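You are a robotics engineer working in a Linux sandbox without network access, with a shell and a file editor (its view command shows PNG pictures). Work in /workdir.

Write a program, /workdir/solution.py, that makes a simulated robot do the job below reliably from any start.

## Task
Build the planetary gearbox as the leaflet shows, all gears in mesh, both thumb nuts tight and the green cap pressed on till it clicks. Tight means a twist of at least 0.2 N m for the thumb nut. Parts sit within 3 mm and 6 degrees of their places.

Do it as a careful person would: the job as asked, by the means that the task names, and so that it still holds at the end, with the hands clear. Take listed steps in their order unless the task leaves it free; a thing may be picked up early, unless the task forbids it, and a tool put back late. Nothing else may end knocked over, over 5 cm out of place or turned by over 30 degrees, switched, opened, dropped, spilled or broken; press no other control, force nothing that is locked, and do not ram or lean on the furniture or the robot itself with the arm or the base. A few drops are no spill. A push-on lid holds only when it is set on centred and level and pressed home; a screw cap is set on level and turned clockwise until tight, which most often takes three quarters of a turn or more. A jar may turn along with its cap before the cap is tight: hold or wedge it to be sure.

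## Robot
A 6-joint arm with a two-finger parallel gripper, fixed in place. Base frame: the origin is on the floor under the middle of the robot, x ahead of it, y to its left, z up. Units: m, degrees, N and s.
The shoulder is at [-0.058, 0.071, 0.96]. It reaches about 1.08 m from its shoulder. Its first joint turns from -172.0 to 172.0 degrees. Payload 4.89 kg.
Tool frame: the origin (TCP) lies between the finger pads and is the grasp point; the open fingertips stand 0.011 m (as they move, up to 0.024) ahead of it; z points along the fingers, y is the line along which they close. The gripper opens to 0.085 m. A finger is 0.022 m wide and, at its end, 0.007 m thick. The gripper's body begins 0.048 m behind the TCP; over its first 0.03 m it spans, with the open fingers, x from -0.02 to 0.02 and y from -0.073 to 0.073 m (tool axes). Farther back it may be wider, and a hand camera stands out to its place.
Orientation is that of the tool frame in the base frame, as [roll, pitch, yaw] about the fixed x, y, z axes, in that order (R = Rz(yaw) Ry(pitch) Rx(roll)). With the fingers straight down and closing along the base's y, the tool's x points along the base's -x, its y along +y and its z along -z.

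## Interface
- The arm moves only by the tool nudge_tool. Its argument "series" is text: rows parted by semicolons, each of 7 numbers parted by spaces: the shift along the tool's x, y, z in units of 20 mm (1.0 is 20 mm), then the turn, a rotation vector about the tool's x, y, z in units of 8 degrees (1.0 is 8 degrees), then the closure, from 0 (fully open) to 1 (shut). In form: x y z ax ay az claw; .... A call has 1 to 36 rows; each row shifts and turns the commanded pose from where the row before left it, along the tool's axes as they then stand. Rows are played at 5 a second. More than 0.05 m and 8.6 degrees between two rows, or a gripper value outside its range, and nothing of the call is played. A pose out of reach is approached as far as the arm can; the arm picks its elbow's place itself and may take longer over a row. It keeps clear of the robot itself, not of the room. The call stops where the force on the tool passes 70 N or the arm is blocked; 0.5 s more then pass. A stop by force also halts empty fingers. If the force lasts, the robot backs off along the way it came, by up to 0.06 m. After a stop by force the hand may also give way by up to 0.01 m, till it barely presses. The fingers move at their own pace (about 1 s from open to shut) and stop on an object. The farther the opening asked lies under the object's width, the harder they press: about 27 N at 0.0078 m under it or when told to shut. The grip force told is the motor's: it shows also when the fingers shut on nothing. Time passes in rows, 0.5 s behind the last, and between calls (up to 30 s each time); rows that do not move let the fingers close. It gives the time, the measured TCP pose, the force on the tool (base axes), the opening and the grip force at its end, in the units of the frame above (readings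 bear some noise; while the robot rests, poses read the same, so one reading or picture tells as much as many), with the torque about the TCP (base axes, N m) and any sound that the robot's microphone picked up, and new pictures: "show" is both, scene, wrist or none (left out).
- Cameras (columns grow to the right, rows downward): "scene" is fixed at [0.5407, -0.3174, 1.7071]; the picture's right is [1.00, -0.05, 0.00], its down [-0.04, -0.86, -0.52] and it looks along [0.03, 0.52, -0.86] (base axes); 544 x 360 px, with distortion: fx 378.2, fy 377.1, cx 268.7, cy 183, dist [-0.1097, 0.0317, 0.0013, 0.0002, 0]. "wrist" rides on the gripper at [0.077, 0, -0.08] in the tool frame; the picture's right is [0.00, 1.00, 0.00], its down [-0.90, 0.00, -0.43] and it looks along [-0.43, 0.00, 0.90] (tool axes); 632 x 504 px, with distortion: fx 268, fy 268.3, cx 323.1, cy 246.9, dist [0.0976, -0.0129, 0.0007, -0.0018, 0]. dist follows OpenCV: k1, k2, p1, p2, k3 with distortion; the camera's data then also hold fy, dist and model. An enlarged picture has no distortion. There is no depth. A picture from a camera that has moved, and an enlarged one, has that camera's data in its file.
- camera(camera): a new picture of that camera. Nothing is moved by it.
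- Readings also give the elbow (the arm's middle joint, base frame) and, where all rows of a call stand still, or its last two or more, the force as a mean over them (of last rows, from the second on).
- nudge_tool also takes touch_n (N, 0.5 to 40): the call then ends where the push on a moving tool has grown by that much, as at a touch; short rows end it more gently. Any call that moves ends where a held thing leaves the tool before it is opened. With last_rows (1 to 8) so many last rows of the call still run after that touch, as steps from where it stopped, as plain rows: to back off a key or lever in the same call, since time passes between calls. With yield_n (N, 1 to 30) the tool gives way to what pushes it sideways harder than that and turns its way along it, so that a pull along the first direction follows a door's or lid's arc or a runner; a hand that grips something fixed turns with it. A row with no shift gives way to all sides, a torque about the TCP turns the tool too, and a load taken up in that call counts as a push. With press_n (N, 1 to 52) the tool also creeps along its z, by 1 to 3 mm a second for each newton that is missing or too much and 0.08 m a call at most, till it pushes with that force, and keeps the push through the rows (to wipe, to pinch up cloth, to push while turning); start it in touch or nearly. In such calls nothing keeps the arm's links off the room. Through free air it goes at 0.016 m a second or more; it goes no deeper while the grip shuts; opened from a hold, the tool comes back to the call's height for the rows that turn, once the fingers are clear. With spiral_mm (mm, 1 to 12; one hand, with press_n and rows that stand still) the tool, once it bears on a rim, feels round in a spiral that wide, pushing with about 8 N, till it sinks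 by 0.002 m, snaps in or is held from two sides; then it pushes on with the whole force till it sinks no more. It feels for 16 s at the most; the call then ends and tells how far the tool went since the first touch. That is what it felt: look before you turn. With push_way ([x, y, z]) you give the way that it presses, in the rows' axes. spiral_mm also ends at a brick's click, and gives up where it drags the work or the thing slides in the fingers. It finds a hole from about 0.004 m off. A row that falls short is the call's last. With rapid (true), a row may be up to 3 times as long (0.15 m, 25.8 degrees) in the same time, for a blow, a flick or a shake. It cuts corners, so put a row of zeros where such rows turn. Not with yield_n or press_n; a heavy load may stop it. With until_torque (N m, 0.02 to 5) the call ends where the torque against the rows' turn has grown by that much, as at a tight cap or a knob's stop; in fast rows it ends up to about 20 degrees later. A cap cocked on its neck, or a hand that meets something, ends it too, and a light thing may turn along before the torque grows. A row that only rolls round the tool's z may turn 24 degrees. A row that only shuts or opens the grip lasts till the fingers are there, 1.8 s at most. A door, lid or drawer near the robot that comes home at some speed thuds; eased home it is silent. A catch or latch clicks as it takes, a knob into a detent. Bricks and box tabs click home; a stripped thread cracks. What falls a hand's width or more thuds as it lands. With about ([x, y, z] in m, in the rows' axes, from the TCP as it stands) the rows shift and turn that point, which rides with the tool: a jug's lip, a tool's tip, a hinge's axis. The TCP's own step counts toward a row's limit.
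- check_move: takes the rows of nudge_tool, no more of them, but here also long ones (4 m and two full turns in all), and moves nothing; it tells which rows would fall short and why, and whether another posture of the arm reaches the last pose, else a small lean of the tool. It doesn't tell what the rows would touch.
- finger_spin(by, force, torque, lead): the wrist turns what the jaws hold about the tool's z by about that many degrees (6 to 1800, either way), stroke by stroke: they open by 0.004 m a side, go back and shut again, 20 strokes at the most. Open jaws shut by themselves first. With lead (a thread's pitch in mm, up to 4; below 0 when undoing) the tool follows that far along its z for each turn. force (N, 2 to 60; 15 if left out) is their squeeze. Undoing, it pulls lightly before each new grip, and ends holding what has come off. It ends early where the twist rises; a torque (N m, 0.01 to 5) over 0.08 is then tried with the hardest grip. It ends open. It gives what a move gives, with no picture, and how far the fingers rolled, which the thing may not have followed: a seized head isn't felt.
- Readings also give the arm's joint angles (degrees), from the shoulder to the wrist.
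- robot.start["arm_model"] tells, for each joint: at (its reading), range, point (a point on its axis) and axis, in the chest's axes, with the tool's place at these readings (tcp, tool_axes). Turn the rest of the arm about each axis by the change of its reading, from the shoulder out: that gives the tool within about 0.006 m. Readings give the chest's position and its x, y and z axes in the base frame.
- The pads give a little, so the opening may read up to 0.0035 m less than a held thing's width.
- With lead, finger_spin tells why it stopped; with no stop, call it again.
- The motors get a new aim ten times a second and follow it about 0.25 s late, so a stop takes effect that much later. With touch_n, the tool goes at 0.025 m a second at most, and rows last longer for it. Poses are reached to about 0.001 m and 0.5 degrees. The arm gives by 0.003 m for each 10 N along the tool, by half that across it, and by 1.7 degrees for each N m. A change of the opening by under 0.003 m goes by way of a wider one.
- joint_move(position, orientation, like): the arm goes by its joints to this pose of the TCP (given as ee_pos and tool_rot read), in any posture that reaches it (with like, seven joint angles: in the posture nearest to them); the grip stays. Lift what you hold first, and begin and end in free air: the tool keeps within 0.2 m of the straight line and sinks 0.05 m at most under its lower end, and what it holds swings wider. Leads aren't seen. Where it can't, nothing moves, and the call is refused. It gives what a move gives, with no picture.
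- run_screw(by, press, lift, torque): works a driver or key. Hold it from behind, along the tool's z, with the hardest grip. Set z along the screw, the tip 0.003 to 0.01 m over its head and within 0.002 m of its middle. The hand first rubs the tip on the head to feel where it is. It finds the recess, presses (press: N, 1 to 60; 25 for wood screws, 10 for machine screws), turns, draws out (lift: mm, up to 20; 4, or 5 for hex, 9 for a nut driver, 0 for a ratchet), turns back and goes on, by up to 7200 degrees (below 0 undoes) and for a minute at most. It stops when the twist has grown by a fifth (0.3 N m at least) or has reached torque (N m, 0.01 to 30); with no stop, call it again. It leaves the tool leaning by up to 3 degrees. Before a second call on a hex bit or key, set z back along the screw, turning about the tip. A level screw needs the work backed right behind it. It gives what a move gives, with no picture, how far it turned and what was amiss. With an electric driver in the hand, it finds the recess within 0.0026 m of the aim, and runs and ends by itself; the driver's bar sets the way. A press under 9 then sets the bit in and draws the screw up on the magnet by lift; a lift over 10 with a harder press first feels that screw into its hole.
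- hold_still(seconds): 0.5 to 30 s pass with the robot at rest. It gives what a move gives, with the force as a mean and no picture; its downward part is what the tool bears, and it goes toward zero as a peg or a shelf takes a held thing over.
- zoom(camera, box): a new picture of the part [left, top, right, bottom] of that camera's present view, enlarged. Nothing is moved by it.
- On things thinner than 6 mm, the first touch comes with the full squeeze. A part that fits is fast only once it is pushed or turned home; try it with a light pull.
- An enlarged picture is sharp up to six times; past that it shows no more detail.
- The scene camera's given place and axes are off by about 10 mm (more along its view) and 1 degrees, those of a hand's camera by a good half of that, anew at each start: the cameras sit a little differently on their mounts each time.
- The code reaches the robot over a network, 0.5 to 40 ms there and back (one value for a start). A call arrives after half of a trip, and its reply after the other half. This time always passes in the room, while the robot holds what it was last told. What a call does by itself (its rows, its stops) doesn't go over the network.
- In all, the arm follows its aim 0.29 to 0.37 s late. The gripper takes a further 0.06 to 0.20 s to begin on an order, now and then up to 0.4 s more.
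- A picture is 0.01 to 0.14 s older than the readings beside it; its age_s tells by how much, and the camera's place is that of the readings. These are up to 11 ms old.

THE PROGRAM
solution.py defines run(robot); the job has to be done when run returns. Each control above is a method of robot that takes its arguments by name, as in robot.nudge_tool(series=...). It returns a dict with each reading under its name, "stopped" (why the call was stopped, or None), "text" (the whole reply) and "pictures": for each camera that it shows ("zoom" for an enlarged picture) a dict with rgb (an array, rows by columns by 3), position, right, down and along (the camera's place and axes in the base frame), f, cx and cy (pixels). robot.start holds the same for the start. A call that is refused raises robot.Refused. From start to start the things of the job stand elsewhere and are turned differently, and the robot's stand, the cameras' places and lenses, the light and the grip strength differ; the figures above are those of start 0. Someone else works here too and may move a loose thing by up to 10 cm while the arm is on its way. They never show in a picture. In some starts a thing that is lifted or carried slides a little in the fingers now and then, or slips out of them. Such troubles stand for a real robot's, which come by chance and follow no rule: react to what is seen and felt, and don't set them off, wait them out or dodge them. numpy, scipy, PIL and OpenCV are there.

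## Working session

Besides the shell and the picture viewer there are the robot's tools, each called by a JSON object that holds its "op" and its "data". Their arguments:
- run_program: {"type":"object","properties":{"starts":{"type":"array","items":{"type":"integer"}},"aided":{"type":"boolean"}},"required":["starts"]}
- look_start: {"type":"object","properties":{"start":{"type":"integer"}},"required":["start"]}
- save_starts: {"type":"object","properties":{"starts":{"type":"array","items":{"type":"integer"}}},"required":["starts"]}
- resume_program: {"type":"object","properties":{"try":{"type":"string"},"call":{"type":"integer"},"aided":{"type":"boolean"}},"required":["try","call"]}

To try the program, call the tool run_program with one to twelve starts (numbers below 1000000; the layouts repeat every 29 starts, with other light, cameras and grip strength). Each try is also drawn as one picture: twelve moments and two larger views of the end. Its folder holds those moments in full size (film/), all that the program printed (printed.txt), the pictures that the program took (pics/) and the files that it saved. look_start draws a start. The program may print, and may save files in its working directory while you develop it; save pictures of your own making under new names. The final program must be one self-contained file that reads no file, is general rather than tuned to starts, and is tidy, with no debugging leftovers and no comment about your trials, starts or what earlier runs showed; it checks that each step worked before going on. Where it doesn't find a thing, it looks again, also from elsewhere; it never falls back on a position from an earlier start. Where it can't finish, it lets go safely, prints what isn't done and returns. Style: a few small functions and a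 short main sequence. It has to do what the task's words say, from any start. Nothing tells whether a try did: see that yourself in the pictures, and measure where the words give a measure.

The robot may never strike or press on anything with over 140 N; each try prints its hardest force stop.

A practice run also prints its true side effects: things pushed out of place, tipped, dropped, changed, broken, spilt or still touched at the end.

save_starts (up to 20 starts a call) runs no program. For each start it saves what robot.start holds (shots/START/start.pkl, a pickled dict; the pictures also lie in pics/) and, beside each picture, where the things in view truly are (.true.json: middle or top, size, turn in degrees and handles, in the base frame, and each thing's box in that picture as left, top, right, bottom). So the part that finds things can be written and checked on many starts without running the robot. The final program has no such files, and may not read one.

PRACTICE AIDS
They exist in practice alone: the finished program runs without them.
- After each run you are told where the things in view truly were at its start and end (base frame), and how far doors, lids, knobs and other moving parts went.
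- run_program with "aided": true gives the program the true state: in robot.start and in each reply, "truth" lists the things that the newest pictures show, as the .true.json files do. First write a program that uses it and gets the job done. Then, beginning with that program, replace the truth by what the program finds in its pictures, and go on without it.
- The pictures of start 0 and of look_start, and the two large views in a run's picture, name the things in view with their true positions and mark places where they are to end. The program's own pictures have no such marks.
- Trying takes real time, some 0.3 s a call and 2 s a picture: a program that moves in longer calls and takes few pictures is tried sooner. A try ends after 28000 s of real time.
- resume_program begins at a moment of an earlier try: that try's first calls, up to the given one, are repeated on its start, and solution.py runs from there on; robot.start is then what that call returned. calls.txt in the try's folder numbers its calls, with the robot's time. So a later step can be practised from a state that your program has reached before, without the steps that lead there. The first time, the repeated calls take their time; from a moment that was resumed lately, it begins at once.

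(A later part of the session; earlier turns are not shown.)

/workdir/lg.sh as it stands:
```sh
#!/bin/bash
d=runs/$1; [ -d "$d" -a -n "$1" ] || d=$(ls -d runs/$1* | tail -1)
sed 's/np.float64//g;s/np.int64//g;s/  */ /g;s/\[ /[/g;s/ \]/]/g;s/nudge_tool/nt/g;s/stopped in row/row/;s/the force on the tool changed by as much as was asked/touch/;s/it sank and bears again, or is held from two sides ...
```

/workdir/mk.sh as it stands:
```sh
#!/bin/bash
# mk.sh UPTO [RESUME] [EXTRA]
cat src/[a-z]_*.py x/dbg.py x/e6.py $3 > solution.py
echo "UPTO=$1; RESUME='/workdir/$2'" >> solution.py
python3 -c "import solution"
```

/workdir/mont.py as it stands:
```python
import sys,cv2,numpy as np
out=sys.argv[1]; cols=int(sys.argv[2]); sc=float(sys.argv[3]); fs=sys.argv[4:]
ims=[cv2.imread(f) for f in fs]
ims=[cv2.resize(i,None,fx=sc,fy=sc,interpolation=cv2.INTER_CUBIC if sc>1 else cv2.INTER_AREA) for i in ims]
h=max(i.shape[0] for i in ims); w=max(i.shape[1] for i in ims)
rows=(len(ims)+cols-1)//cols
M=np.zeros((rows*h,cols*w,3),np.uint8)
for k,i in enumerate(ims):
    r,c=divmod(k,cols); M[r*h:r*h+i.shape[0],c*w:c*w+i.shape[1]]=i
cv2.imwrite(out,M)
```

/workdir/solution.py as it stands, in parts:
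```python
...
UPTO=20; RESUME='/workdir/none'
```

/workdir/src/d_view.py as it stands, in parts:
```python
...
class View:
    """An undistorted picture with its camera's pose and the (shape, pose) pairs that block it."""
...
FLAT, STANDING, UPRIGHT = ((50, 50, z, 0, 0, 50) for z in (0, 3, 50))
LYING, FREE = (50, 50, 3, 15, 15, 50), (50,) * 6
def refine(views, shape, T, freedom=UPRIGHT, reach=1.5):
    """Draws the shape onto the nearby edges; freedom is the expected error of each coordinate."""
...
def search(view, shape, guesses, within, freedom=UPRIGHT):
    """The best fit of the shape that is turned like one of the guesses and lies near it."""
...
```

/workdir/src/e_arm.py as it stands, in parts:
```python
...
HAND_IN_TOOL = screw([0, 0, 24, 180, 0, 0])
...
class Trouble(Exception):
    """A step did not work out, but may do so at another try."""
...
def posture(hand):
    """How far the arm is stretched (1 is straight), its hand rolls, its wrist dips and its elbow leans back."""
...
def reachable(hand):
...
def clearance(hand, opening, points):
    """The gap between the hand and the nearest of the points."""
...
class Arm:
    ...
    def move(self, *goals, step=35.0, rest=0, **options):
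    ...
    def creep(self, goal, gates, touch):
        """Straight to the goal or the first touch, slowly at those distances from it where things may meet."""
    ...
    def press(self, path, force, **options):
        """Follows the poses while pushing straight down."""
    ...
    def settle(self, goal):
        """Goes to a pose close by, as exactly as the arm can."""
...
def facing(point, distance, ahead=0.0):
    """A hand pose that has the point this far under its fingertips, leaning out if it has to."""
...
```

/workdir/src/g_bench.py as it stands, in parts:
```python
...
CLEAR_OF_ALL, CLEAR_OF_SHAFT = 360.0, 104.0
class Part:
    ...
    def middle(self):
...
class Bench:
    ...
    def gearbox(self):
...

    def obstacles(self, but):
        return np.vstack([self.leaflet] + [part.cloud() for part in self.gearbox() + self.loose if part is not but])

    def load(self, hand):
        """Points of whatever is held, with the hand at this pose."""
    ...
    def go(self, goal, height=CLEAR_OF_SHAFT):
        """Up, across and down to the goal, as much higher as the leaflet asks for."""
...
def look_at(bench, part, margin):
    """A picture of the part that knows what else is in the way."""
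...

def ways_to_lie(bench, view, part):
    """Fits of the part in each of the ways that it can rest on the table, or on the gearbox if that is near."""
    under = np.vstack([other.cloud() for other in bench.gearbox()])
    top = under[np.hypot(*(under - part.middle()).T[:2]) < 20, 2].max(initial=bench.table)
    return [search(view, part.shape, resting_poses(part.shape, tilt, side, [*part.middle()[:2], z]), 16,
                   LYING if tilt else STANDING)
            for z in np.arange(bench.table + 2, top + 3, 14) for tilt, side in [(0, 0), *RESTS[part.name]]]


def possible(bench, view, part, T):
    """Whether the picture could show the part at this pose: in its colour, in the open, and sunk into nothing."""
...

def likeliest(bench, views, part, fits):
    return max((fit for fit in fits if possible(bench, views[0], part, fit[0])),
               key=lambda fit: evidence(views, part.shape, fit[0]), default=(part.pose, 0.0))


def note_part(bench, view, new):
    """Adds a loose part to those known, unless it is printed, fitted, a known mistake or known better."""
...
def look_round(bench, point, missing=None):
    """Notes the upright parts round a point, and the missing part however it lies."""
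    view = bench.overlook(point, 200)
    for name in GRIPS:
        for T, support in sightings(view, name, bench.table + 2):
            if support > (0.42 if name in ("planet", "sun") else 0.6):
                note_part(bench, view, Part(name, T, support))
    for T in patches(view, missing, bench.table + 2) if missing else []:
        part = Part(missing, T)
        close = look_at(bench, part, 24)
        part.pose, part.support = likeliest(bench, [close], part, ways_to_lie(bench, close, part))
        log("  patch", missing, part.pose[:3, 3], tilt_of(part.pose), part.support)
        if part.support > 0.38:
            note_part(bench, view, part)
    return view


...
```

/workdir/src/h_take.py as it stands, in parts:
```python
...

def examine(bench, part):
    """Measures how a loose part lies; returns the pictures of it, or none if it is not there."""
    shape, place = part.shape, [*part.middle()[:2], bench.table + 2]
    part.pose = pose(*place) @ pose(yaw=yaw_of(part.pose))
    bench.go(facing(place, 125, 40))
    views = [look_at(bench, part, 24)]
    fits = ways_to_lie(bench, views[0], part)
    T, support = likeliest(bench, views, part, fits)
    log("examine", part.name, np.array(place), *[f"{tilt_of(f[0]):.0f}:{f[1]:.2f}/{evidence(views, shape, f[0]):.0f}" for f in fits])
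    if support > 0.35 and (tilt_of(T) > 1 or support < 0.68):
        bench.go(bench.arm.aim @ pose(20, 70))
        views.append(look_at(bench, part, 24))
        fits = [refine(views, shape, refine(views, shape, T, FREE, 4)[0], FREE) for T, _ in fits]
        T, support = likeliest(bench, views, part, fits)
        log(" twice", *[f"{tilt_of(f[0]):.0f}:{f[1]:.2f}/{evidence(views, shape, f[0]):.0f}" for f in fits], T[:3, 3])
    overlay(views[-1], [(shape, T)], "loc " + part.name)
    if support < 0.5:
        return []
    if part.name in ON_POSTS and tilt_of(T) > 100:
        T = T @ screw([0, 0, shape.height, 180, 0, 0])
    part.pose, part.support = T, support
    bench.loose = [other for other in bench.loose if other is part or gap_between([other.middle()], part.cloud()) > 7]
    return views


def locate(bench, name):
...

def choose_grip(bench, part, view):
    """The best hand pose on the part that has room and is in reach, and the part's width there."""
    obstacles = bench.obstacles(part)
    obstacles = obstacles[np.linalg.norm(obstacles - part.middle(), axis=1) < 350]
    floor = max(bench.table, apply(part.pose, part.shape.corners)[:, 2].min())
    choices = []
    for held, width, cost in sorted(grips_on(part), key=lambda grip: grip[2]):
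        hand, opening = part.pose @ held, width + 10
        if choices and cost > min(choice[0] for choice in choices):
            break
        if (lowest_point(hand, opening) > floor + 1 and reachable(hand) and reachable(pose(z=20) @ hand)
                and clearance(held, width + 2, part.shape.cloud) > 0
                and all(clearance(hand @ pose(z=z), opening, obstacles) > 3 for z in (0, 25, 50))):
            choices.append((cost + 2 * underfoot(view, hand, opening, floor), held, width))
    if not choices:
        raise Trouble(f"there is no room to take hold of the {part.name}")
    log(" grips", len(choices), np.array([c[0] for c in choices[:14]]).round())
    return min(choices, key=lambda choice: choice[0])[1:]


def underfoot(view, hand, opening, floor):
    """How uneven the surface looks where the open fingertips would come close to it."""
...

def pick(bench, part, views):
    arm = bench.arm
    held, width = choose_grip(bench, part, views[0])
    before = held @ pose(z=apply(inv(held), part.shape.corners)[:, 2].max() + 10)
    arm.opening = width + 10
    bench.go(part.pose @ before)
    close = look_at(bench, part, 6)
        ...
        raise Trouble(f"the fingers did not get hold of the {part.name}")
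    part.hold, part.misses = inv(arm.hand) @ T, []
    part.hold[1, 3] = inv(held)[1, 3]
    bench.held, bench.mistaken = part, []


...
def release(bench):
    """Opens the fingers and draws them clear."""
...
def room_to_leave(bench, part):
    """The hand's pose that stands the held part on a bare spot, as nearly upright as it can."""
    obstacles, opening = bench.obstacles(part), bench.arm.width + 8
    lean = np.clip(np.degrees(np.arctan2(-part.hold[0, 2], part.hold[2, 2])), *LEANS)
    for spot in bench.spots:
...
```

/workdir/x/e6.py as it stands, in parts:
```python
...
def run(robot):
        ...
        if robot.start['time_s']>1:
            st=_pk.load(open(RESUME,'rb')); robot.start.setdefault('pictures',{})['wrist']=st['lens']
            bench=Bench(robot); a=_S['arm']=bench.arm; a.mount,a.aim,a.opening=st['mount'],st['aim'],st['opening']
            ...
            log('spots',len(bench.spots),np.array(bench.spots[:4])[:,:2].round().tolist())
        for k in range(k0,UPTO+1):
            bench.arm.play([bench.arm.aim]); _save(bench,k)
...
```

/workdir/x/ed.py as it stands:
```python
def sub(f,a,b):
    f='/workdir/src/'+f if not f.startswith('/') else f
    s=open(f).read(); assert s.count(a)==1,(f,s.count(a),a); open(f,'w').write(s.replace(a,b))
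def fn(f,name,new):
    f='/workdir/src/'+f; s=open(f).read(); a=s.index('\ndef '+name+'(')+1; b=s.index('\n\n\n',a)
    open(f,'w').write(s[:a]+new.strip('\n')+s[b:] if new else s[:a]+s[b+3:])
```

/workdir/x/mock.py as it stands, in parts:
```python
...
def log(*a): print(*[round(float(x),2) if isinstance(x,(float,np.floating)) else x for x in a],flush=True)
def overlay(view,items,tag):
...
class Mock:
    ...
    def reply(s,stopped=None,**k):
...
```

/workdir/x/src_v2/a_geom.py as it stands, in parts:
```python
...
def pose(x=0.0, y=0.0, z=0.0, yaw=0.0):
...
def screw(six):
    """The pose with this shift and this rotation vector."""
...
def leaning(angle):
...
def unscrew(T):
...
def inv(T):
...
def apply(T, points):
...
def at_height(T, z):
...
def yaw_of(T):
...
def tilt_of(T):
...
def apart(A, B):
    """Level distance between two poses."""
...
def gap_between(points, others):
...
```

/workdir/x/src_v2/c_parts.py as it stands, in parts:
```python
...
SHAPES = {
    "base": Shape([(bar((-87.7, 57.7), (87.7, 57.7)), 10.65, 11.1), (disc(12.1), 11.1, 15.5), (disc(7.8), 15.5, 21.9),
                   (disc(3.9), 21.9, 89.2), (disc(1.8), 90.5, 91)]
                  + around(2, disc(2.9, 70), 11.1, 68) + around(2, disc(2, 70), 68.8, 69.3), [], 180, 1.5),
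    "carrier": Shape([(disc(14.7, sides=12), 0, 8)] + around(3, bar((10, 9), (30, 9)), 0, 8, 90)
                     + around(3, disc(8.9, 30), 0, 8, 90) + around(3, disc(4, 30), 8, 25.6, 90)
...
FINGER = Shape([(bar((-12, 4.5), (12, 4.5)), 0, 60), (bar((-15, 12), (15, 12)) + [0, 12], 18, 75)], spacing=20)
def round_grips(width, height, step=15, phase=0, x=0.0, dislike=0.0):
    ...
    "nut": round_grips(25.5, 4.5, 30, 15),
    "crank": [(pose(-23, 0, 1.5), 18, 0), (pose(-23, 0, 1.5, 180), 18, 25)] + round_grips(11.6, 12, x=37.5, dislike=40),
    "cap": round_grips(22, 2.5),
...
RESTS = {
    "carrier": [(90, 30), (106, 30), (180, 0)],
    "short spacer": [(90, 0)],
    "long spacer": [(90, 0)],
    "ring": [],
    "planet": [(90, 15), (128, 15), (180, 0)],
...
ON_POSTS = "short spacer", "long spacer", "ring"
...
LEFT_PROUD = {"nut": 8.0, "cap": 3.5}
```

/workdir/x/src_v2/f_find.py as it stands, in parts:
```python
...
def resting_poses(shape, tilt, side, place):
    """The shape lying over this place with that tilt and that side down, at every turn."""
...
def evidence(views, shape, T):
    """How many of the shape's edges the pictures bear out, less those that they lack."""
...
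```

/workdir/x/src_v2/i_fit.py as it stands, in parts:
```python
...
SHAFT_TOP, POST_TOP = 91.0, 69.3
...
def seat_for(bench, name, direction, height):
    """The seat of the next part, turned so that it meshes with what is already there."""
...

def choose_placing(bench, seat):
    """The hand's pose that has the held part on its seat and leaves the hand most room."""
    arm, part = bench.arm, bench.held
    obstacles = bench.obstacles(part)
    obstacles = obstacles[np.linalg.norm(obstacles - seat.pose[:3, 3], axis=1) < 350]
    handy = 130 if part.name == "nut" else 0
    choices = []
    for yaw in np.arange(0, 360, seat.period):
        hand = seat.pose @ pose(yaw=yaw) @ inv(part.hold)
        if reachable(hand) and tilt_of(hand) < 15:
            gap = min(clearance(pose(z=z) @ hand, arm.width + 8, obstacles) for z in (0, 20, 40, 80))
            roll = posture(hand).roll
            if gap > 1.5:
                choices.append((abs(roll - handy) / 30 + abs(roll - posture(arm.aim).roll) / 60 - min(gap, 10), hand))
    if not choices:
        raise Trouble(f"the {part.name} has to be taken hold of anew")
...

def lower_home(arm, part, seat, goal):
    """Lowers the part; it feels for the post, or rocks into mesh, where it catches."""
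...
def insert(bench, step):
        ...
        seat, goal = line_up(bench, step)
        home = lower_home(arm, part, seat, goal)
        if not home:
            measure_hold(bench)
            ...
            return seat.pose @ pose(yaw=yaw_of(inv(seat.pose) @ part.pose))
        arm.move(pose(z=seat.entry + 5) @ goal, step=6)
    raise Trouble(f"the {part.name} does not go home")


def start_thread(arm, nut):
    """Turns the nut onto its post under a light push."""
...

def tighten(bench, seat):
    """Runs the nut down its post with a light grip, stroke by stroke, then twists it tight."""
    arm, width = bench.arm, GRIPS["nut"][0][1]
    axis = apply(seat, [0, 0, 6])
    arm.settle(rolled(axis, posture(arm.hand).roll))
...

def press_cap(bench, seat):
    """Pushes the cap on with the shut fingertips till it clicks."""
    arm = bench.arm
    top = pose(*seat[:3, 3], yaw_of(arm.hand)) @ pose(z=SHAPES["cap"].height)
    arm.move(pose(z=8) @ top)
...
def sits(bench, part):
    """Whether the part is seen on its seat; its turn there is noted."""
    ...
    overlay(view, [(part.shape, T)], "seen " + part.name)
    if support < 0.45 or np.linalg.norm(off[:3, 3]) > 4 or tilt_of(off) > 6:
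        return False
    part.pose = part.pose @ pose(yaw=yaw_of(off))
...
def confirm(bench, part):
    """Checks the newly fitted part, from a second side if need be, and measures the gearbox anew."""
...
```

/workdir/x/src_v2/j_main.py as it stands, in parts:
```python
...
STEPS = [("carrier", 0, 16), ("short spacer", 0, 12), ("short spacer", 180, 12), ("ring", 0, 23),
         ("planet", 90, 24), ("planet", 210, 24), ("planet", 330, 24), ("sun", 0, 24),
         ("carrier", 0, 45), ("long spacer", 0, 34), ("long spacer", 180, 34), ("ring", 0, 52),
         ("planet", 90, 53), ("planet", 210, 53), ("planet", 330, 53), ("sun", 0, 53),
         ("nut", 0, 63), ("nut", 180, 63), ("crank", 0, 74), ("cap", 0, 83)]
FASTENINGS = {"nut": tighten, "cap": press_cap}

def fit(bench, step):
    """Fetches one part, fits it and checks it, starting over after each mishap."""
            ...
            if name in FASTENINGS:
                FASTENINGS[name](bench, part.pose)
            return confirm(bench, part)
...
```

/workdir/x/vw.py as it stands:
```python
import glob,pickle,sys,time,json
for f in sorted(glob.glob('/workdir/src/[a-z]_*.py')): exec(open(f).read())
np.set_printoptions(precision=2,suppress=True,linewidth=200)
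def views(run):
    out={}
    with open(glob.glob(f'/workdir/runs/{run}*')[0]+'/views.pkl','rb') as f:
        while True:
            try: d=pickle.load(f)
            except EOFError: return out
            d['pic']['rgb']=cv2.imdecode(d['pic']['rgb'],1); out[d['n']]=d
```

View /workdir/v/m.png

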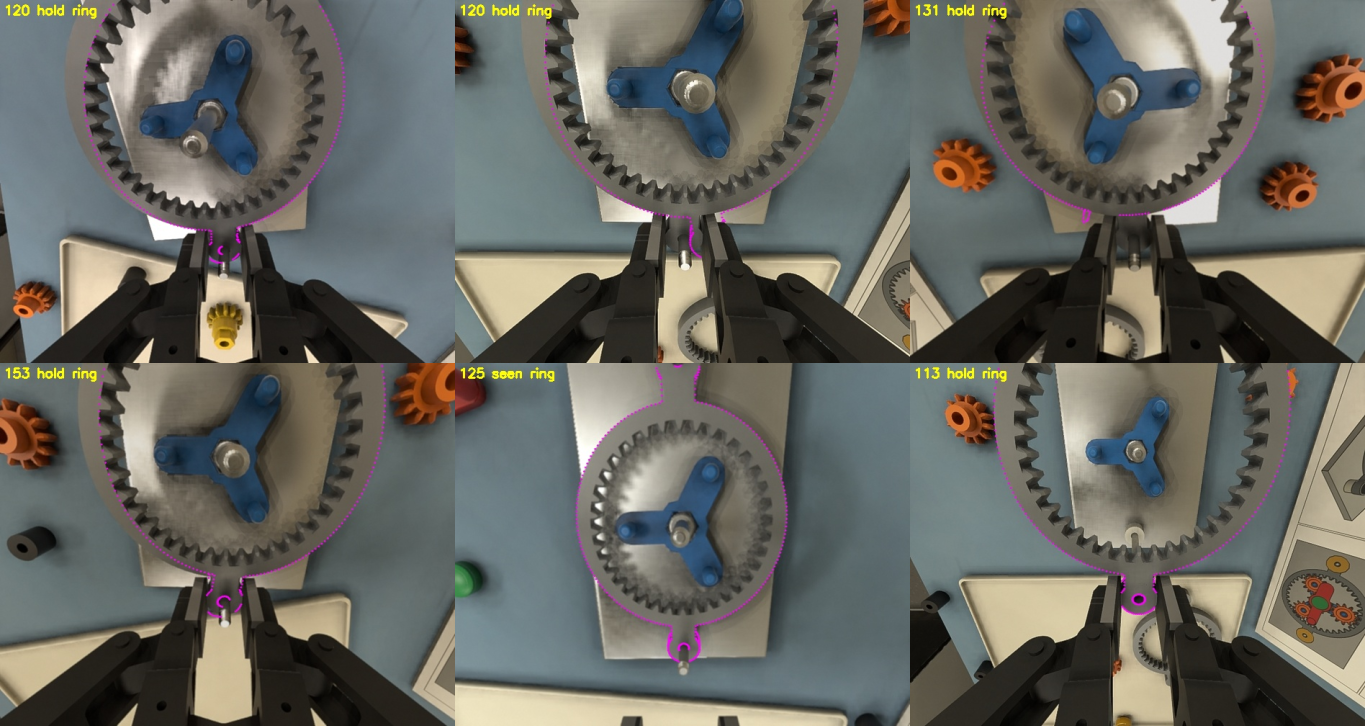

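```bash
cd /workdir && cat > /tmp/r.py <<'E'
exec(open('/workdir/x/vw.py').read())
import os,re
R,B=SHAPES['ring'],SHAPES['base']
def mk(d,block=()):
    fing=[(FINGER, d['hand'] @ pose(yaw=yaw) @ pose(0, d['width'] / 2 + 3.5, -1)) for yaw in (0, 180)]
    return View(d['pic'],d['hand']@d['mount'],[*block,*fing])
for s in (0,4,10,9,5,6,8,11,12,13,14,15):
    run=f'021_start{s}/'; V=views(run); st=pickle.load(open(f'/workdir/runs/{run}/state3.pkl','rb')); base=st['base']
    fitted=[(SHAPES[n],T) for n,T,_ in st['fitted']]
    ns=[int(os.path.basename(f)[1:5]) for f in sorted(glob.glob(f'/workdir/runs/{run}/o*hold_ring.jpg'))]
    n=ns[0]; d=V[n]; T,sup=search(mk(d),R,[d['hand']@pose(70,0,-1.5)],6,FREE)
    v=mk(V[n+1],fitted+[(R,T)]); Tb,sb=search(v,B,[base],6,FLAT); Tf,sf=search(v,B,[base],6,FREE)
    def ear(T,Tb,x): 
        e=apply(inv(Tb)@T,[x,0,0]); sg=np.sign(e[0])*np.sign(x); return np.round([e[0]*sg-x,e[1]*sg,e[2]],2)
    print(s,'hover: believed-vs-seen far',(ear(T,Tb,70)-ear(T,base,70))[:2],'near',(ear(T,Tb,-70)-ear(T,base,-70))[:2],round(sb,2),'free far',(ear(T,Tf,70)-ear(T,base,70))[:2])
    if s in(4,10,9):
        for n in ns[1:2]+([153] if s==9 else []):
            d=V[n]; T,sup=search(mk(d),R,[d['hand']@leaning(-a)@pose(70,0,-1.5) for a in range(0,20,2)],6,FREE)
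            Tb,sb=search(mk(d,fitted+[(R,T)]),B,[base@pose(yaw=y) for y in range(-8,9,2)],8,FREE)
            print('   stuck',n,'far',ear(T,Tb,70),'near',ear(T,Tb,-70),round(tilt_of(T),1),round(sup,2),round(sb,2),unscrew(inv(base)@Tb))
E
python3 /tmp/r.py
```

```text
Traceback (most recent call last):
  File "/tmp/r.py", line 8, in <module>
    run=f'021_start{s}/'; V=views(run); st=pickle.load(open(f'/workdir/runs/{run}/state3.pkl','rb')); base=st['base']
                            ~~~~~^^^^^
  File "<string>", line 6, in views
NotADirectoryError: [Errno 20] Not a directory: '/workdir/runs/021_start0/o0181_loc_ring.jpg/views.pkl'
```

```bash
cd /workdir && sed -i "s|glob.glob(f'/workdir/runs/{run}\*')\[0\]+'/views.pkl'|f'/workdir/runs/{run}/views.pkl'|" x/vw.py && python3 /tmp/r.py
```

```text
0 hover: believed-vs-seen far [0.19 0.19] near [ 0.2  -0.11] 0.8 free far [0.24 0.27]
4 hover: believed-vs-seen far [0.06 0.34] near [0.06 0.17] 0.82 free far [0.26 0.33]
   stuck 120 far [ -2.44 -22.3   39.1 ] near [ 1.03  8.58 41.19] 13.6 0.46 0.56 [-0.07  0.86  0.29 -0.1   0.04 -0.58]
10 hover: believed-vs-seen far [0.3  0.28] near [0.31 0.2 ] 0.82 free far [0.23 0.29]
   stuck 120 far [ 0.32  0.72 52.84] near [ 0.97  0.27 39.33] 5.5 0.77 0.72 [-0.12 -0.48 -0.02 -0.17  0.05 -0.1 ]
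9 hover: believed-vs-seen far [-0.49 -0.46] near [-0.49 -0.02] 0.76 free far [-0.71  0.64]
   stuck 131 far [ 2.43 -6.23 43.59] near [ 2.96  5.88 41.87] 2.4 0.59 0.67 [ 0.02 -0.44 -0.29 -0.26 -0.19  0.28]
   stuck 153 far [ 0.55  0.47 53.89] near [ 1.18 -0.02 40.67] 5.5 0.72 0.71 [-0.86  0.92 -0.39 -0.21  0.15 -0.5 ]
5 hover: believed-vs-seen far [-0.49 -0.72] near [-0.48 -0.2 ] 0.8 free far [-0.54 -0.16]
6 hover: believed-vs-seen far [-0.82 -0.11] near [-0.81  0.12] 0.76 free far [-1.21  0.46]
8 hover: believed-vs-seen far [1.38 0.14] near [1.38 0.06] 0.8 free far [1.55 0.22]
11 hover: believed-vs-seen far [0.25 0.5 ] near [0.25 0.15] 0.79 free far [0.23 0.85]
12 hover: believed-vs-seen far [-0.26  0.13] near [-0.25  0.55] 0.76 free far [-0.41  0.7 ]
13 hover: believed-vs-seen far [0.22 0.02] near [0.23 0.02] 0.84 free far [0.38 0.38]
14 hover: believed-vs-seen far [-0.14  0.25] near [-0.14 -0.09] 0.78 free far [-0.21  0.91]
15 hover: believed-vs-seen far [ 0.18 -0.61] near [ 0.18 -0.29] 0.79 free far [0.05 0.25]
```

```bash
cd /workdir && for s in 6 8 9 11 14 15; do ./lg.sh 021_start$s | grep -B4 -A3 'anew' | grep 'grips\|second\|set down\|examine' | cut -c1-135 | sed "s/^/$s /;s/0:0.*//;s/second look \[[^]]*\]//"; done; ./lg.sh 021_start14 | sed -n '/step 18/,$p' | grep -v patch | head -22 | cut -c1-190
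```

```text
6 [357.0 c205] examine carrier [371.52 619.23 741.91] 
6 [357.0 c205] grips 10 [18. 33. 29. 25. 28. 33. 42. 33. 61. 36.]
6 [360.3 c207]  0.7 grip [24.25 -14. 1.5 0. 0. 150.] tilt 0.0 z 3.98
6 [374.0 c212] set down [782.05 195.84 740.48 0.15 0.01 -175.17] short 4.12 tilt 0.1
6 [378.5 c216] examine carrier [753.9 193.81 741.91] 
6 [590.9 c355]  0.82 grip [0. 0. 22.5 -0. -0. -150.] tilt 0.0 z 3.78
6 [606.5 c363] set down [753.68 192.91 761.65 0. 0. -175.17] short 3.85 tilt 0.0
6 [611.0 c367] examine sun [754.13 193.41 741.91] 
8 [108.4 c51] grips 29 [151. 159. 149. 156. 171. 171. 179. 164. 172. 184. 191. 176. 171. 192.]
8 [112.9 c53]  0.67 grip [30.9 -17.84 7.7 -39. 10.45 145.55] tilt 30.17 z 0.31
8 [124.9 c58] set down [404.66 587.3 748.67 34.1 15.26 -128.17] short 4.41 tilt 0.0
8 [130.0 c62] examine carrier [381.31 561.01 742.13] 
9 [176.6 c87] examine short spacer [638.55 586.26 742.23] 
9 [176.6 c87] grips 11 [97. 86. 86. 86. 90. 100. 102. 89. 89. 91. 104.]
9 [182.9 c89]  0.97 grip [3.69 -2.13 5.76 -31.28 8.38 147.15] tilt 24.0 z 0.1
9 [197.2 c94] set down [798.94 295.68 746.62 16.5 20.3 -76.97] short 0.41 tilt 0.09
9 [203.9 c98] examine short spacer [799.71 291.81 742.23] 
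9 [203.9 c98] grips 16 [7. 7. 11. 10. 13. 14. 18. 15. 22. 16. 22. 19. 19. 23.]
9 [496.3 c249] examine carrier [1064.38 -3.91 742.23] 
9 [496.3 c249] grips 1 [133.]
9 [499.8 c251]  0.67 grip [30.62 -17.68 8.49 -46.66 12.5 143.59] tilt 36.0 z -0.17
9 [514.0 c256] set down [735.81 8.31 749.28 -49.6 4.67 162.23] short 3.47 tilt 2.0
9 [519.3 c260] examine carrier [701.57 15.27 742.23] 
11 [360.2 c205]  0.62 grip [24.25 -14. 1.5 0. 0. 150.] tilt 0.64 z 3.27
11 [377.2 c213] set down [332.71 472.92 740.77 0.23 0.1 -134.2] short 4.03 tilt 0.0
11 [381.5 c217] examine carrier [312.85 452.74 742.04] 
14 [370.6 c205] examine carrier [1027.9 -73.54 742.17] 
14 [370.6 c205] grips 7 [107. 143. 130. 141. 156. 157. 152.]
14 [376.8 c207]  0.62 grip [-20.55 -11.87 4.81 4.71 -17.59 29.75] tilt 18.0 z 3.97
14 [390.1 c212] set down [644.08 -118.42 745.22 24.51 -5.3 153.86] short 0.17 tilt 0.0
14 [394.8 c216] examine carrier [622.09 -108.92 742.17] 
15 [560.4 c334] examine planet [1087.69 138.26 742.02] 
15 [560.4 c334] grips 1 [105.]
15 [564.0 c336]  0.76 grip [3.98 -1.07 17.34 -51.17 6.74 157.5] tilt 36.0 z -0.17
15 [578.1 c341] set down [387.54 442.13 758.26 41.41 14.82 -135.44] short 3.9 tilt 2.1
15 [583.6 c345] examine planet [383.7 439.27 742.02] 
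15 [614.9 c365] examine sun [1068.23 63.55 742.02] 
15 [614.9 c365] grips 1 [61.]
15 [618.3 c367]  0.81 grip [0.53 -0.31 24.63 -31.28 8.38 147.15] tilt 24.0 z 0.21
15 [632.2 c372] set down [384.53 439.71 764.58 29.34 10.5 -138.04] short 4.46 tilt 0.09
15 [636.8 c376] examine sun [384.54 438.8 742.02] 
15 [870.6 c469]  0.71 grip [-23. 0. 1.5 0. 0. 0.] tilt 0.0 z 4.28
15 [886.6 c477] set down [409.74 460.33 740.58 0.12 0.04 -140.62] short 4.92 tilt 0.0
15 [891.3 c481] examine crank [390.86 445.99 742.02] 
[836.6 c442] === step 18 ('crank', 0, 74) real 2340.63 cpu 94.17
[840.6 c444] examine crank [961.13 1.18 742.17] 0:0.78/131 86:0.18/-103 85:0.16/-113 129:0.29/-68 126:0.22/-98 178:0.76/122
[840.6 c444] grips 5 [43. 75. 59. 89. 40.]
[844.7 c446] second look [0.19 0.15 -0.66 0. 0. 0.08] 0.66 grip [37.5 0. 12. 0. 0. -45.] tilt 0.0 z 4.24
[849.7 c449] gripped 11.5 41.1 [0.0, -0.2, 0.6] err [0.53 -0.24 0.38 0.1 0.2 -0.11]
[853.8 c451] hold [-2.24 0.67 -12.99] [-4.77 -5.4 -2.17] 0.73 11.5
[853.8 c452] base there 0.56
[856.9 c454] entry err [0.19 -0.29 0.21 -0.07 0.21 -0.03] [0.4, 0.1, -0.1] roll 6.3
[859.4 c455] lowered [0.19 0.07 0.12 -0.07 0.31 -0.03] [0.6, 0.2, 0.1] 11.5
[863.2 c459] base [-0.26 -0.25 0. 0. 0. 0.16] 0.81
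[863.2 c460] seen crank [3.72 -2.44 4.46 6.42 -1.2 -6.94] 0.34
[866.1 c462] base [0.19 -0.04 0. 0. 0. -0.06] 0.71
[866.1 c463] seen crank [2.29 -2.66 4.81 2.07 1. -5.54] 0.52
[866.1 c463] TROUBLE the crank is not on its seat
[868.7 c465] examine crank [732.24 -288.68 742.17] 0:0.72/8 94:0.11/-17 83:0.21/-18 129:0.45/0 133:0.38/-5 163:0.44/-0 0:0.56/8 92:0.66/4 88:0.57/11 122:0.19/-45 141:0.28/-10 156:0.18/-28 0:
[900.8 c467] twice 3:0.27/6 123:0.18/-33 82:0.21/-27 137:0.53/4 137:0.20/-37 152:0.32/-8 4:0.28/5 94:0.23/-35 83:0.18/-50 124:0.16/-66 137:0.35/-23 164:0.14/-69 7:0.21/-11 88:0.31/-31 94:0.2
[924.5 c470] known crank
[1069.7 c489] known crank
[1187.9 c508] known crank
[1329.7 c525] known crank
[1329.7 c525] FAILED Traceback (most recent call last):
 File "solution.py", line 1448, in run
```

```bash
cd /workdir && cat > /tmp/e.py <<'E'
exec(open('/workdir/x/ed.py').read())
sub('c_parts.py','round_grips(11.6, 12, x=37.5, dislike=40)','round_grips(11.6, 12, x=37.5, dislike=90)')
# ---- search on the gearbox
sub('g_bench.py','''    def obstacles(self, but):
        return np.vstack([self.leaflet] + [part.cloud() for part in self.gearbox() + self.loose if part is not but])
''','''    def obstacles(self, but, point, within=350):
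        points = np.vstack([self.leaflet] + [part.cloud() for part in self.gearbox() + self.loose if part is not but])
        return points[np.linalg.norm(points - point, axis=1) < within]

    def places_under(self, point):
        """Where something may rest at this point: on the table, or at any height of the gearbox if that is there."""
        cloud = np.vstack([part.cloud() for part in self.gearbox()])
        top = cloud[np.hypot(*(cloud - point).T[:2]) < 20, 2].max(initial=self.table)
        return np.array([[*point[:2], z] for z in np.arange(self.table + 2, top + 3, 10)])
''')
fn('g_bench.py','ways_to_lie','''
def ways_to_lie(bench, part):
    """A picture of where the part is thought to be, and fits to it of each way that the part can rest there."""
    shape, places = part.shape, bench.places_under(part.middle())
    part.pose = pose(*places.mean(0), yaw_of(part.pose))
    view = look_at(bench, part, 22 + 2 * len(places))
    return view, [search(view, shape, resting_poses(shape, tilt, side, place), 16, LYING if tilt else STANDING)
                  for place in places for tilt, side in [(0, 0), *RESTS[part.name]]]
''')
fn('g_bench.py','likeliest','''
def likeliest(bench, views, part, fits):
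    """The fits that are possible, the best first."""
    fits = [fit for fit in fits if possible(bench, views[0], part, fit[0])]
    return sorted(fits, key=lambda fit: -evidence(views, part.shape, fit[0])) or [(part.pose, 0.0)]
''')
sub('g_bench.py','''        close = look_at(bench, part, 24)
        part.pose, part.support = likeliest(bench, [close], part, ways_to_lie(bench, close, part))
''','''        close, fits = ways_to_lie(bench, part)
        part.pose, part.support = likeliest(bench, [close], part, fits)[0]
''')
fn('h_take.py','examine','''
def examine(bench, part):
    """Measures how a loose part lies; returns the pictures of it, or none if it is not there."""
    shape = part.shape
    bench.go(facing(bench.places_under(part.middle()).mean(0), 125, 40))
    view, fits = ways_to_lie(bench, part)
    views, fits = [view], likeliest(bench, [view], part, fits)
    T, support = fits[0]
    log("examine", part.name, part.middle(), *[f"{tilt_of(f[0]):.0f}:{f[1]:.2f}/{evidence(views, shape, f[0]):.0f}" for f in fits[:4]])
    if support > 0.25 and (tilt_of(T) > 1 or support < 0.68 or T[2, 3] > bench.table + 8):
        part.pose = T
        bench.go(bench.arm.aim @ pose(20, 70))
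        views.append(look_at(bench, part, 24))
        fits = [refine(views, shape, refine(views, shape, T, FREE, 4)[0], FREE) for T, _ in fits[:6]]
        T, support = likeliest(bench, views, part, fits)[0]
        log(" twice", *[f"{tilt_of(f[0]):.0f}:{f[1]:.2f}/{evidence(views, shape, f[0]):.0f}" for f in fits], T[:3, 3])
    overlay(views[-1], [(shape, T)], "loc " + part.name)
    if support < 0.5:
        return []
    if part.name in ON_POSTS and tilt_of(T) > 100:
        T = T @ screw([0, 0, shape.height, 180, 0, 0])
    part.pose, part.support = T, support
    bench.loose = [other for other in bench.loose if other is part or gap_between([other.middle()], part.cloud()) > 7]
    return views
''')
# ---- grips chosen with the placing in mind
sub('h_take.py','''def choose_grip(bench, part, view):
    """The best hand pose on the part that has room and is in reach, and the part's width there."""
    obstacles = bench.obstacles(part)
    obstacles = obstacles[np.linalg.norm(obstacles - part.middle(), axis=1) < 350]
''','''def placings(seat, hold, opening, obstacles):
    """The hand's poses that have a part, held like this, on its seat, each with the room round the hand."""
    for yaw in np.arange(0, 360, seat.period):
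        hand = seat.pose @ pose(yaw=yaw) @ inv(hold)
        if tilt_of(hand) < 15 and reachable(hand):
            room = min(clearance(pose(z=z) @ hand, opening, obstacles) for z in (2, 20, 40, 80))
            if room > 1.5:
                yield hand, room


def choose_grip(bench, part, view, seat):
    """The best hand pose on the part that has room and is in reach, and the part's width there."""
    obstacles, round_seat = bench.obstacles(part, part.middle()), bench.obstacles(part, seat.pose[:3, 3])
''')
sub('h_take.py','''            choices.append((cost + 2 * underfoot(view, hand, opening, floor), held, width))
''','''            detour = 0 if any(placings(seat, inv(held), width + 8, round_seat)) else 60
            choices.append((cost + detour + 2 * underfoot(view, hand, opening, floor), held, width))
''')
sub('h_take.py','''def pick(bench, part, views):
    arm = bench.arm
    held, width = choose_grip(bench, part, views[0])
''','''def pick(bench, part, views, seat):
    arm = bench.arm
    held, width = choose_grip(bench, part, views[0], seat)
''')
sub('h_take.py','''    part.hold, part.misses = inv(arm.hand) @ T, []
    part.hold[1, 3] = inv(held)[1, 3]
    bench.held, bench.mistaken = part, []
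''','''    part.hold = inv(arm.hand) @ T
    part.hold[1, 3] = inv(held)[1, 3]
    bench.held = part
    if len(bench.places_under(part.middle())) > 1:
        draw_out(bench)
    part.misses, bench.mistaken = [], []


def draw_out(bench):
    """Lifts the held part off the gearbox, but leaves it there rather than lift the gearbox too."""
    arm, start = bench.arm, bench.arm.aim
    arm.move(pose(z=2) @ start)
    clear = pose(z=bench.table + CLEAR_OF_SHAFT - bench.load(start)[:, 2].min()) @ start
    if arm.move(clear, step=5, touch_n=3.5) and arm.width > 3:
        log(" STUCK", arm.hand[2, 3] - start[2, 3], arm.reply["ft_force"])
        arm.move(start, step=5, touch_n=8)
        release(bench)
        raise Trouble("the part is stuck")
''')
sub('h_take.py','''    obstacles, opening = bench.obstacles(part), bench.arm.width + 8
''','''    obstacles, opening = bench.obstacles(part, bench.base.middle(), 1000), bench.arm.width + 8
''')
fn('i_fit.py','choose_placing','''
def choose_placing(bench, seat):
    """The hand's pose that has the held part on its seat and leaves the hand most room."""
    arm, part = bench.arm, bench.held
    handy = 130 if part.name == "nut" else 0

    def cost(placing):
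        roll = posture(placing[0]).roll
        return abs(roll - handy) / 30 + abs(roll - posture(arm.aim).roll) / 60 - min(placing[1], 10)

    choices = list(placings(seat, part.hold, arm.width + 8, bench.obstacles(part, seat.pose[:3, 3])))
    if not choices:
        raise Trouble(f"the {part.name} has to be taken hold of anew")
    return min(choices, key=cost)[0]
''')
fn('i_fit.py','lower_home','''
def thread_on(arm, part, seat, goal):
    """Feels for the post and pushes the part down it; returns whether it went home, or a ring well onto its posts."""
    for _ in range(3):
        arm.press([arm.aim] * 3, 7, spiral_mm=2)
        log(" pressed", unscrew(inv(goal) @ arm.hand), arm.reply["ft_force"], arm.reply["wrist_torque"], arm.width)
        if arm.hand[2, 3] - goal[2, 3] < (seat.entry - 12 if part.name == "ring" else 1.5) or arm.width < 3:
            return True
    return False


def lower_home(arm, part, seat, goal):
    """Lowers the part and rocks it into mesh where it catches; returns whether it went home."""
    arm.creep(goal, [seat.entry, 10, 3], 6)
    log(" lowered", unscrew(inv(goal) @ arm.hand), arm.reply["ft_force"], arm.width)
    for _ in range(3):
        if not LEFT_PROUD.get(part.name, 1.5) < arm.hand[2, 3] - goal[2, 3] < 11 or arm.width < 3:
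            break
        lying = arm.aim @ part.hold
        arm.press([lying @ pose(yaw=yaw) @ inv(part.hold) for yaw in 12 * np.sin(np.linspace(0, 2 * np.pi, 25))], 4)
        log(" pressed", unscrew(inv(goal) @ arm.hand), arm.reply["ft_force"], arm.reply["wrist_torque"], arm.width)
    return arm.hand[2, 3] - goal[2, 3] < LEFT_PROUD.get(part.name, 1.5) or arm.width < 3
''')
sub('i_fit.py','''        home = lower_home(arm, part, seat, goal)
''','''        home = (thread_on if part.name in ON_POSTS else lower_home)(arm, part, seat, goal)
''')
sub('i_fit.py','''        arm.move(pose(z=seat.entry + 5) @ goal, step=6)
''','''        draw_out(bench)
''')
sub('i_fit.py','''def start_thread(''','''def level_ring(bench, ring):
    """Pushes the ring's ears down by turns if it has wedged between the posts."""
    arm = bench.arm
    ears = sorted((ring.pose @ pose(x, 0, ring.shape.height) for x in (70, -70)), key=lambda ear: -apart(ear, arm.hand))
    for ear in 4 * ears:
        bench.go(at_height(arm.aim, bench.table + 130))
        if sits(bench, ring):
            return
        hand = min(ear, ear @ pose(yaw=180), key=lambda hand: abs(posture(hand).roll))
        arm.opening = 11
        bench.go(at_height(hand, bench.table + POST_TOP + 16))
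        arm.settle(arm.aim)
        arm.creep(hand, [0], 10)
        log(" EAR", unscrew(inv(hand) @ arm.hand), arm.reply["ft_force"])
        if arm.hand[2, 3] > bench.table + POST_TOP + 8:
            arm.press([arm.aim] * 3, 7, spiral_mm=3)


def start_thread(''')
sub('i_fit.py','def tighten(bench, seat):','def tighten(bench, nut):')
sub('i_fit.py','axis = apply(seat, [0, 0, 6])','axis = apply(nut.pose, [0, 0, 6])')
sub('i_fit.py','def press_cap(bench, seat):','def press_cap(bench, cap):')
sub('i_fit.py','top = pose(*seat[:3, 3], yaw_of(arm.hand)) @ pose(z=SHAPES["cap"].height)','top = pose(*cap.pose[:3, 3], yaw_of(arm.hand)) @ pose(z=cap.shape.height)')
sub('i_fit.py','''    if support < 0.45 or np.linalg.norm(off[:3, 3]) > 4 or tilt_of(off) > 6:
''','''    proud = (apply(off, part.shape.corners) - part.shape.corners)[:, 2].max()
    if support < 0.45 or np.linalg.norm(off[:3, 3]) > 4.5 or tilt_of(off) > 6 or proud > 3.5:
''')
sub('j_main.py','{"nut": tighten,','{"ring": level_ring, "nut": tighten,')
sub('j_main.py','pick(bench, part, views)','pick(bench, part, views, seat_for(bench, *step))')
E
python3 /tmp/e.py && (time python3 x/mock.py) 2>&1 | grep  'patch\|TROUBLE\|Trying\|mock\|Error\|=== (.cap\|real\|EAR\|File' | cut -c1-160 | tail -28; ./mk.sh 4 runs/021_start10/state3.pkl; grep -n 'step 3' runs/021_start{0,4,9,10}/log.txt
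```

```text
  File "/workdir/x/mock.py", line 95, in <module>
  File "/workdir/src/j_main.py", line 23, in fit
  File "/workdir/src/i_fit.py", line 132, in level_ring
  File "/workdir/src/i_fit.py", line 132, in <genexpr>
AttributeError: 'numpy.ndarray' object has no attribute 'pose'
real	0m47.482s
runs/021_start0/log.txt:49:[ 206.9 c105] === step 3 ('ring', 0, 23) real 455.27 cpu 42.6
runs/021_start4/log.txt:46:[ 220.8 c104] === step 3 ('ring', 0, 23) real 482.78 cpu 43.44
runs/021_start9/log.txt:53:[ 233.1 c115] === step 3 ('ring', 0, 23) real 513.0 cpu 46.67
runs/021_start10/log.txt:47:[ 199.0 c104] === step 3 ('ring', 0, 23) real 430.39 cpu 41.96
```

```bash
cd /workdir && cat > /tmp/e.py <<'E'
exec(open('/workdir/x/ed.py').read())
sub('j_main.py','FASTENINGS[name](bench, part.pose)','FASTENINGS[name](bench, part)')
sub('/workdir/x/e6.py',"st=_pk.load(open(RESUME,'rb'));","st=min((_pk.load(open(f,'rb')) for f in _gl.glob(RESUME)),key=lambda s:np.linalg.norm((s['aim']@inv(HAND_IN_TOOL))[:3,3]-1000*np.array(robot.start['ee_pos'])));")
E
python3 /tmp/e.py && (time python3 x/mock.py) 2>&1 | grep  'patch\|TROUBLE\|Trying\|mock\|Error\|=== (.cap\|real\|EAR\|File' | cut -c1-160 | tail -28; ./mk.sh 4 'runs/021_*/state3.pkl'
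```

```text
  patch long spacer [577.26 420.91 801.78] 90.26 0.45
  patch nut [620.42 360.71 827.87] 39.41 0.35
  patch nut [533.67 151.67 743.2 ] 0.0 0.87
  patch nut [532.05 152.84 743.29] 0.0 0.94
  patch nut [647.88 337.81 772.  ] 0.0 0.0
  patch nut [589.07 403.81 777.  ] 0.0 0.0
=== ('cap', 0, 83) 463 186
real	3m6.578s
```

{"op": "resume_program", "data": {"try": "021_start10", "call": 104}}

```text
start 10: the program ran to its end; ended at 243 s after 25 calls; force stops 0; side effects: none; picture: runs/022_start10/film.png
truly, at the start (base frame, m): gearbox base middle [0.624, 0.212, 0.785], turned -45.0 degrees; planet carrier middle [0.421, 0.516, 0.758], turned -45.0 degrees; short spacer middle [0.527, 0.033, 0.745], turned 61.0 degrees; short spacer middle [0.594, 0.099, 0.745], turned -145.0 degrees; ring gear middle [0.511, 0.403, 0.749], turned -45.0 degrees; planet gear middle [0.514, 0.136, 0.75], turned -64.0 degrees; planet gear middle [0.491, 0.561, 0.75], turned 166.0 degrees; planet gear middle [0.669, 0.313, 0.75], turned 60.0 degrees; sun gear middle [0.264, 0.264, 0.754], turned -116.0 degrees; planet carrier middle [0.984, -0.056, 0.754], turned 123.0 degrees; long spacer middle [0.67, -0.128, 0.749], turned -46.0 degrees; long spacer middle [0.572, -0.059, 0.749], turned -76.0 degrees; ring gear middle [0.817, 0.093, 0.749], turned -45.0 degrees; planet gear middle [0.752, -0.147, 0.754], turned -52.0 degrees; planet gear middle [0.83, -0.132, 0.754], turned -65.0 degrees; planet gear middle [0.783, 0.003, 0.754], turned 49.0 degrees
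truly, at the end (base frame, m): gearbox base middle [0.624, 0.212, 0.785], turned -45.0 degrees; planet carrier middle [0.632, 0.21, 0.769], turned -105.0 degrees; ring gear middle [0.624, 0.212, 0.768], turned 135.0 degrees; planet gear middle [0.514, 0.136, 0.75], turned -64.0 degrees; planet gear middle [0.491, 0.561, 0.75], turned 166.0 degrees; planet gear middle [0.669, 0.313, 0.75], turned 60.0 degrees; sun gear middle [0.264, 0.264, 0.754], turned -116.0 degrees; planet carrier middle [0.984, -0.056, 0.754], turned 123.0 degrees; long spacer middle [0.67, -0.128, 0.749], turned -46.0 degrees; long spacer middle [0.572, -0.059, 0.749], turned -76.0 degrees; ring gear middle [0.817, 0.093, 0.749], turned -45.0 degrees; planet gear middle [0.752, -0.147, 0.754], turned -52.0 degrees; planet gear middle [0.83, -0.132, 0.754], turned -65.0 degrees; planet gear middle [0.783, 0.003, 0.754], turned 49.0 degrees; sun gear middle [0.72, -0.194, 0.754], turned 128.0 degrees; hand crank middle [0.406, 0.323, 0.759], turned 108.0 degrees
done
```

```bash
cd /workdir; ./lg.sh 022 | cut -c1-170
```

```text
[199.8 c105] === step 3 ('ring', 0, 23) real 237.27 cpu 0.82
[203.3 c107] examine ring [510.57 402.89 747.45] 0:0.88/176
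[203.3 c107] grips 28 [35. 26. 39. 73. 31. 73. 43. 29. 56. 42. 35. 39. 78. 77.]
[209.4 c109] second look [-0.02 -0.06 -0.09 0. 0. -0.03] 0.76 grip [70. 0. 1.5 0. 0. 180.] tilt 0.0 z 4.19
[213.9 c112] gripped 20.3 24.3 [0.3, -0.3, 0.0] err [-0.25 0.12 0.66 0. -0.1 0.03]
[220.4 c114] hold [0.18 0.02 0.26] [0.08 -0.01 0.09] 0.89 20.3
[220.4 c115] base there 0.83
[223.8 c117] entry err [-0.79 0.03 -0.15 0.1 0.2 -0.13] [0.1, -0.2, -0.4] roll -48.27
[223.8 c118] ! nt row 3: sank None [1.3, 0.2, 0.4]
[230.6 c118] pressed [0.11 -0.2 0.45 0.2 0.1 0.27] [1.3, 0.2, 0.4] [0.0, -0.04, -0.05] 20.3
[235.2 c122] seen ring [0.04 -0.51 0.12 0.54 0.44 0.15] 0.87
[237.0 c124] base [-0. 0.06 0. 0. 0. 0.11] 0.78
[237.0 c125] seen ring [-0.01 -0.49 0.15 1.04 0.16 0.01] 0.88
[237.0 c126] seen carrier [0.35 -0.47 -0.48 0.06 0.33 0.05] 0.75
[238.6 c127] === step 4 ('planet', 90, 24) real 308.88 cpu 3.51
[242.7 c129] times {'nt': [12, 37, 30], 'zoom': [8, 10, 0], 'joint_move': [2, 2, 2], 'nt+touch_n': [2, 5, 5], 'nt+press_n+spiral_mm': [1, 19, 7]} cpu 3.52
```

```bash
cd /workdir && python3 - <<'E'
exec(open('/workdir/x/ed.py').read())
sub('/workdir/x/e6.py',"        for k in range(k0,UPTO+1):","        if 'prepare' in globals(): k0=prepare(bench,k0)\n        for k in range(k0,UPTO+1):")
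E
cat > x/x6.py <<'E'
def prepare(bench,k):
    a=bench.arm; a.aim=a.hand; a.opening=0
    ring=min((p for p in bench.loose if p.name=='ring'),key=lambda p:apart(p.pose,bench.base.pose))
    ring.pose=seat_for(bench,*STEPS[3]).pose; ring.hold=pose(70,0,-1.5); bench.held=ring
    try: draw_out(bench)
    except Trouble as t: log('TROUBLE',t)
    ring.pose=seat_for(bench,*STEPS[3]).pose
    level_ring(bench,ring); confirm(bench,ring)
    return 4
E
./mk.sh 4 'runs/021_start10/state3.pkl' x/x6.py
```

```text
(no output)
```

{"op": "resume_program", "data": {"try": "021_start10", "call": 117}}

```text
start 10: the program ran to its end; ended at 281 s after 30 calls; force stops 0; side effects: none; picture: runs/023_start10/film.png
truly, at the start (base frame, m): gearbox base middle [0.624, 0.212, 0.785], turned -45.0 degrees; planet carrier middle [0.421, 0.516, 0.758], turned -45.0 degrees; short spacer middle [0.527, 0.033, 0.745], turned 61.0 degrees; short spacer middle [0.594, 0.099, 0.745], turned -145.0 degrees; ring gear middle [0.511, 0.403, 0.749], turned -45.0 degrees; planet gear middle [0.514, 0.136, 0.75], turned -64.0 degrees; planet gear middle [0.491, 0.561, 0.75], turned 166.0 degrees; planet gear middle [0.669, 0.313, 0.75], turned 60.0 degrees; sun gear middle [0.264, 0.264, 0.754], turned -116.0 degrees; planet carrier middle [0.984, -0.056, 0.754], turned 123.0 degrees; long spacer middle [0.67, -0.128, 0.749], turned -46.0 degrees; long spacer middle [0.572, -0.059, 0.749], turned -76.0 degrees; ring gear middle [0.817, 0.093, 0.749], turned -45.0 degrees; planet gear middle [0.752, -0.147, 0.754], turned -52.0 degrees; planet gear middle [0.83, -0.132, 0.754], turned -65.0 degrees; planet gear middle [0.783, 0.003, 0.754], turned 49.0 degrees
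truly, at the end (base frame, m): gearbox base middle [0.624, 0.212, 0.785], turned -46.0 degrees; planet carrier middle [0.632, 0.21, 0.769], turned -105.0 degrees; short spacer middle [0.673, 0.162, 0.757], turned 21.0 degrees; short spacer middle [0.575, 0.262, 0.757], turned 161.0 degrees; ring gear middle [0.679, -0.002, 0.749], turned -103.0 degrees; planet gear middle [0.514, 0.136, 0.75], turned -64.0 degrees; planet gear middle [0.491, 0.561, 0.75], turned 166.0 degrees; planet gear middle [0.669, 0.313, 0.75], turned 60.0 degrees; sun gear middle [0.264, 0.264, 0.754], turned -116.0 degrees; planet carrier middle [0.984, -0.056, 0.754], turned 123.0 degrees; long spacer middle [0.67, -0.128, 0.749], turned -46.0 degrees; long spacer middle [0.572, -0.059, 0.749], turned -76.0 degrees; ring gear middle [0.817, 0.093, 0.749], turned -45.0 degrees; planet gear middle [0.752, -0.147, 0.754], turned -52.0 degrees; planet gear middle [0.83, -0.132, 0.754], turned -65.0 degrees; planet gear middle [0.783, 0.003, 0.754], turned 49.0 degrees
done
```

```bash
cd /workdir; ./lg.sh 023 | cut -c1-170; python3 mont.py v/m.png 3 0.7 runs/021_start14/o0451* runs/021_start14/o0460* runs/021_start14/o0463*
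```

```text
[236.8 c108] seen ring [0.34 0.23 4.63 -0.11 -3.77 0.25] 0.9
[244.0 c111] EAR [-0.22 0.28 0.55 -0. 0.1 0.02] [0.4, -0.5, 0.1]
[246.0 c113] seen ring [0.32 0.21 4.35 -0.12 -3.57 0.23] 0.88
[249.6 c116] ! nt row 14: touch None [0.3, -0.1, -1.0]
[252.8 c116] EAR [0.03 -0.03 8.15 -0. -0. 0.02] [0.3, -0.1, -1.0]
[254.7 c118] seen ring [0.4 0.2 3.92 -0.25 -3.06 0.24] 0.88
[258.2 c121] ! nt row 8: touch None [-1.0, -0.3, -0.6]
[260.4 c121] EAR [0.21 -0. 29.85 -0. 0.1 0.02] [-1.0, -0.3, -0.6]
[262.2 c123] seen ring [0.36 0.06 -2.02 -1.63 2.61 0.43] 0.65
[264.1 c125] base [-0.33 0.25 0. 0. 0. 0.08] 0.71
[264.1 c126] seen ring [0.39 0.07 -1.98 -1.81 2.61 0.47] 0.64
[264.1 c127] seen carrier [0.4 -0.29 -0.42 -0.42 0.73 -0.51] 0.61
[265.6 c128] === step 4 ('planet', 90, 24) real 135.89 cpu 2.35
[270.7 c130] ! nt row 11: touch None [0.2, -0.7, 1.2]
[273.4 c130] set down [694.34 66. 741.45 -0. -0. -102.69] short 3.65 tilt 0.0
[280.6 c134] times {'nt': [15, 54, 32], 'nt+touch_n': [5, 32, 15], 'zoom': [7, 10, 0], 'joint_move': [3, 5, 3]} cpu 2.44
```

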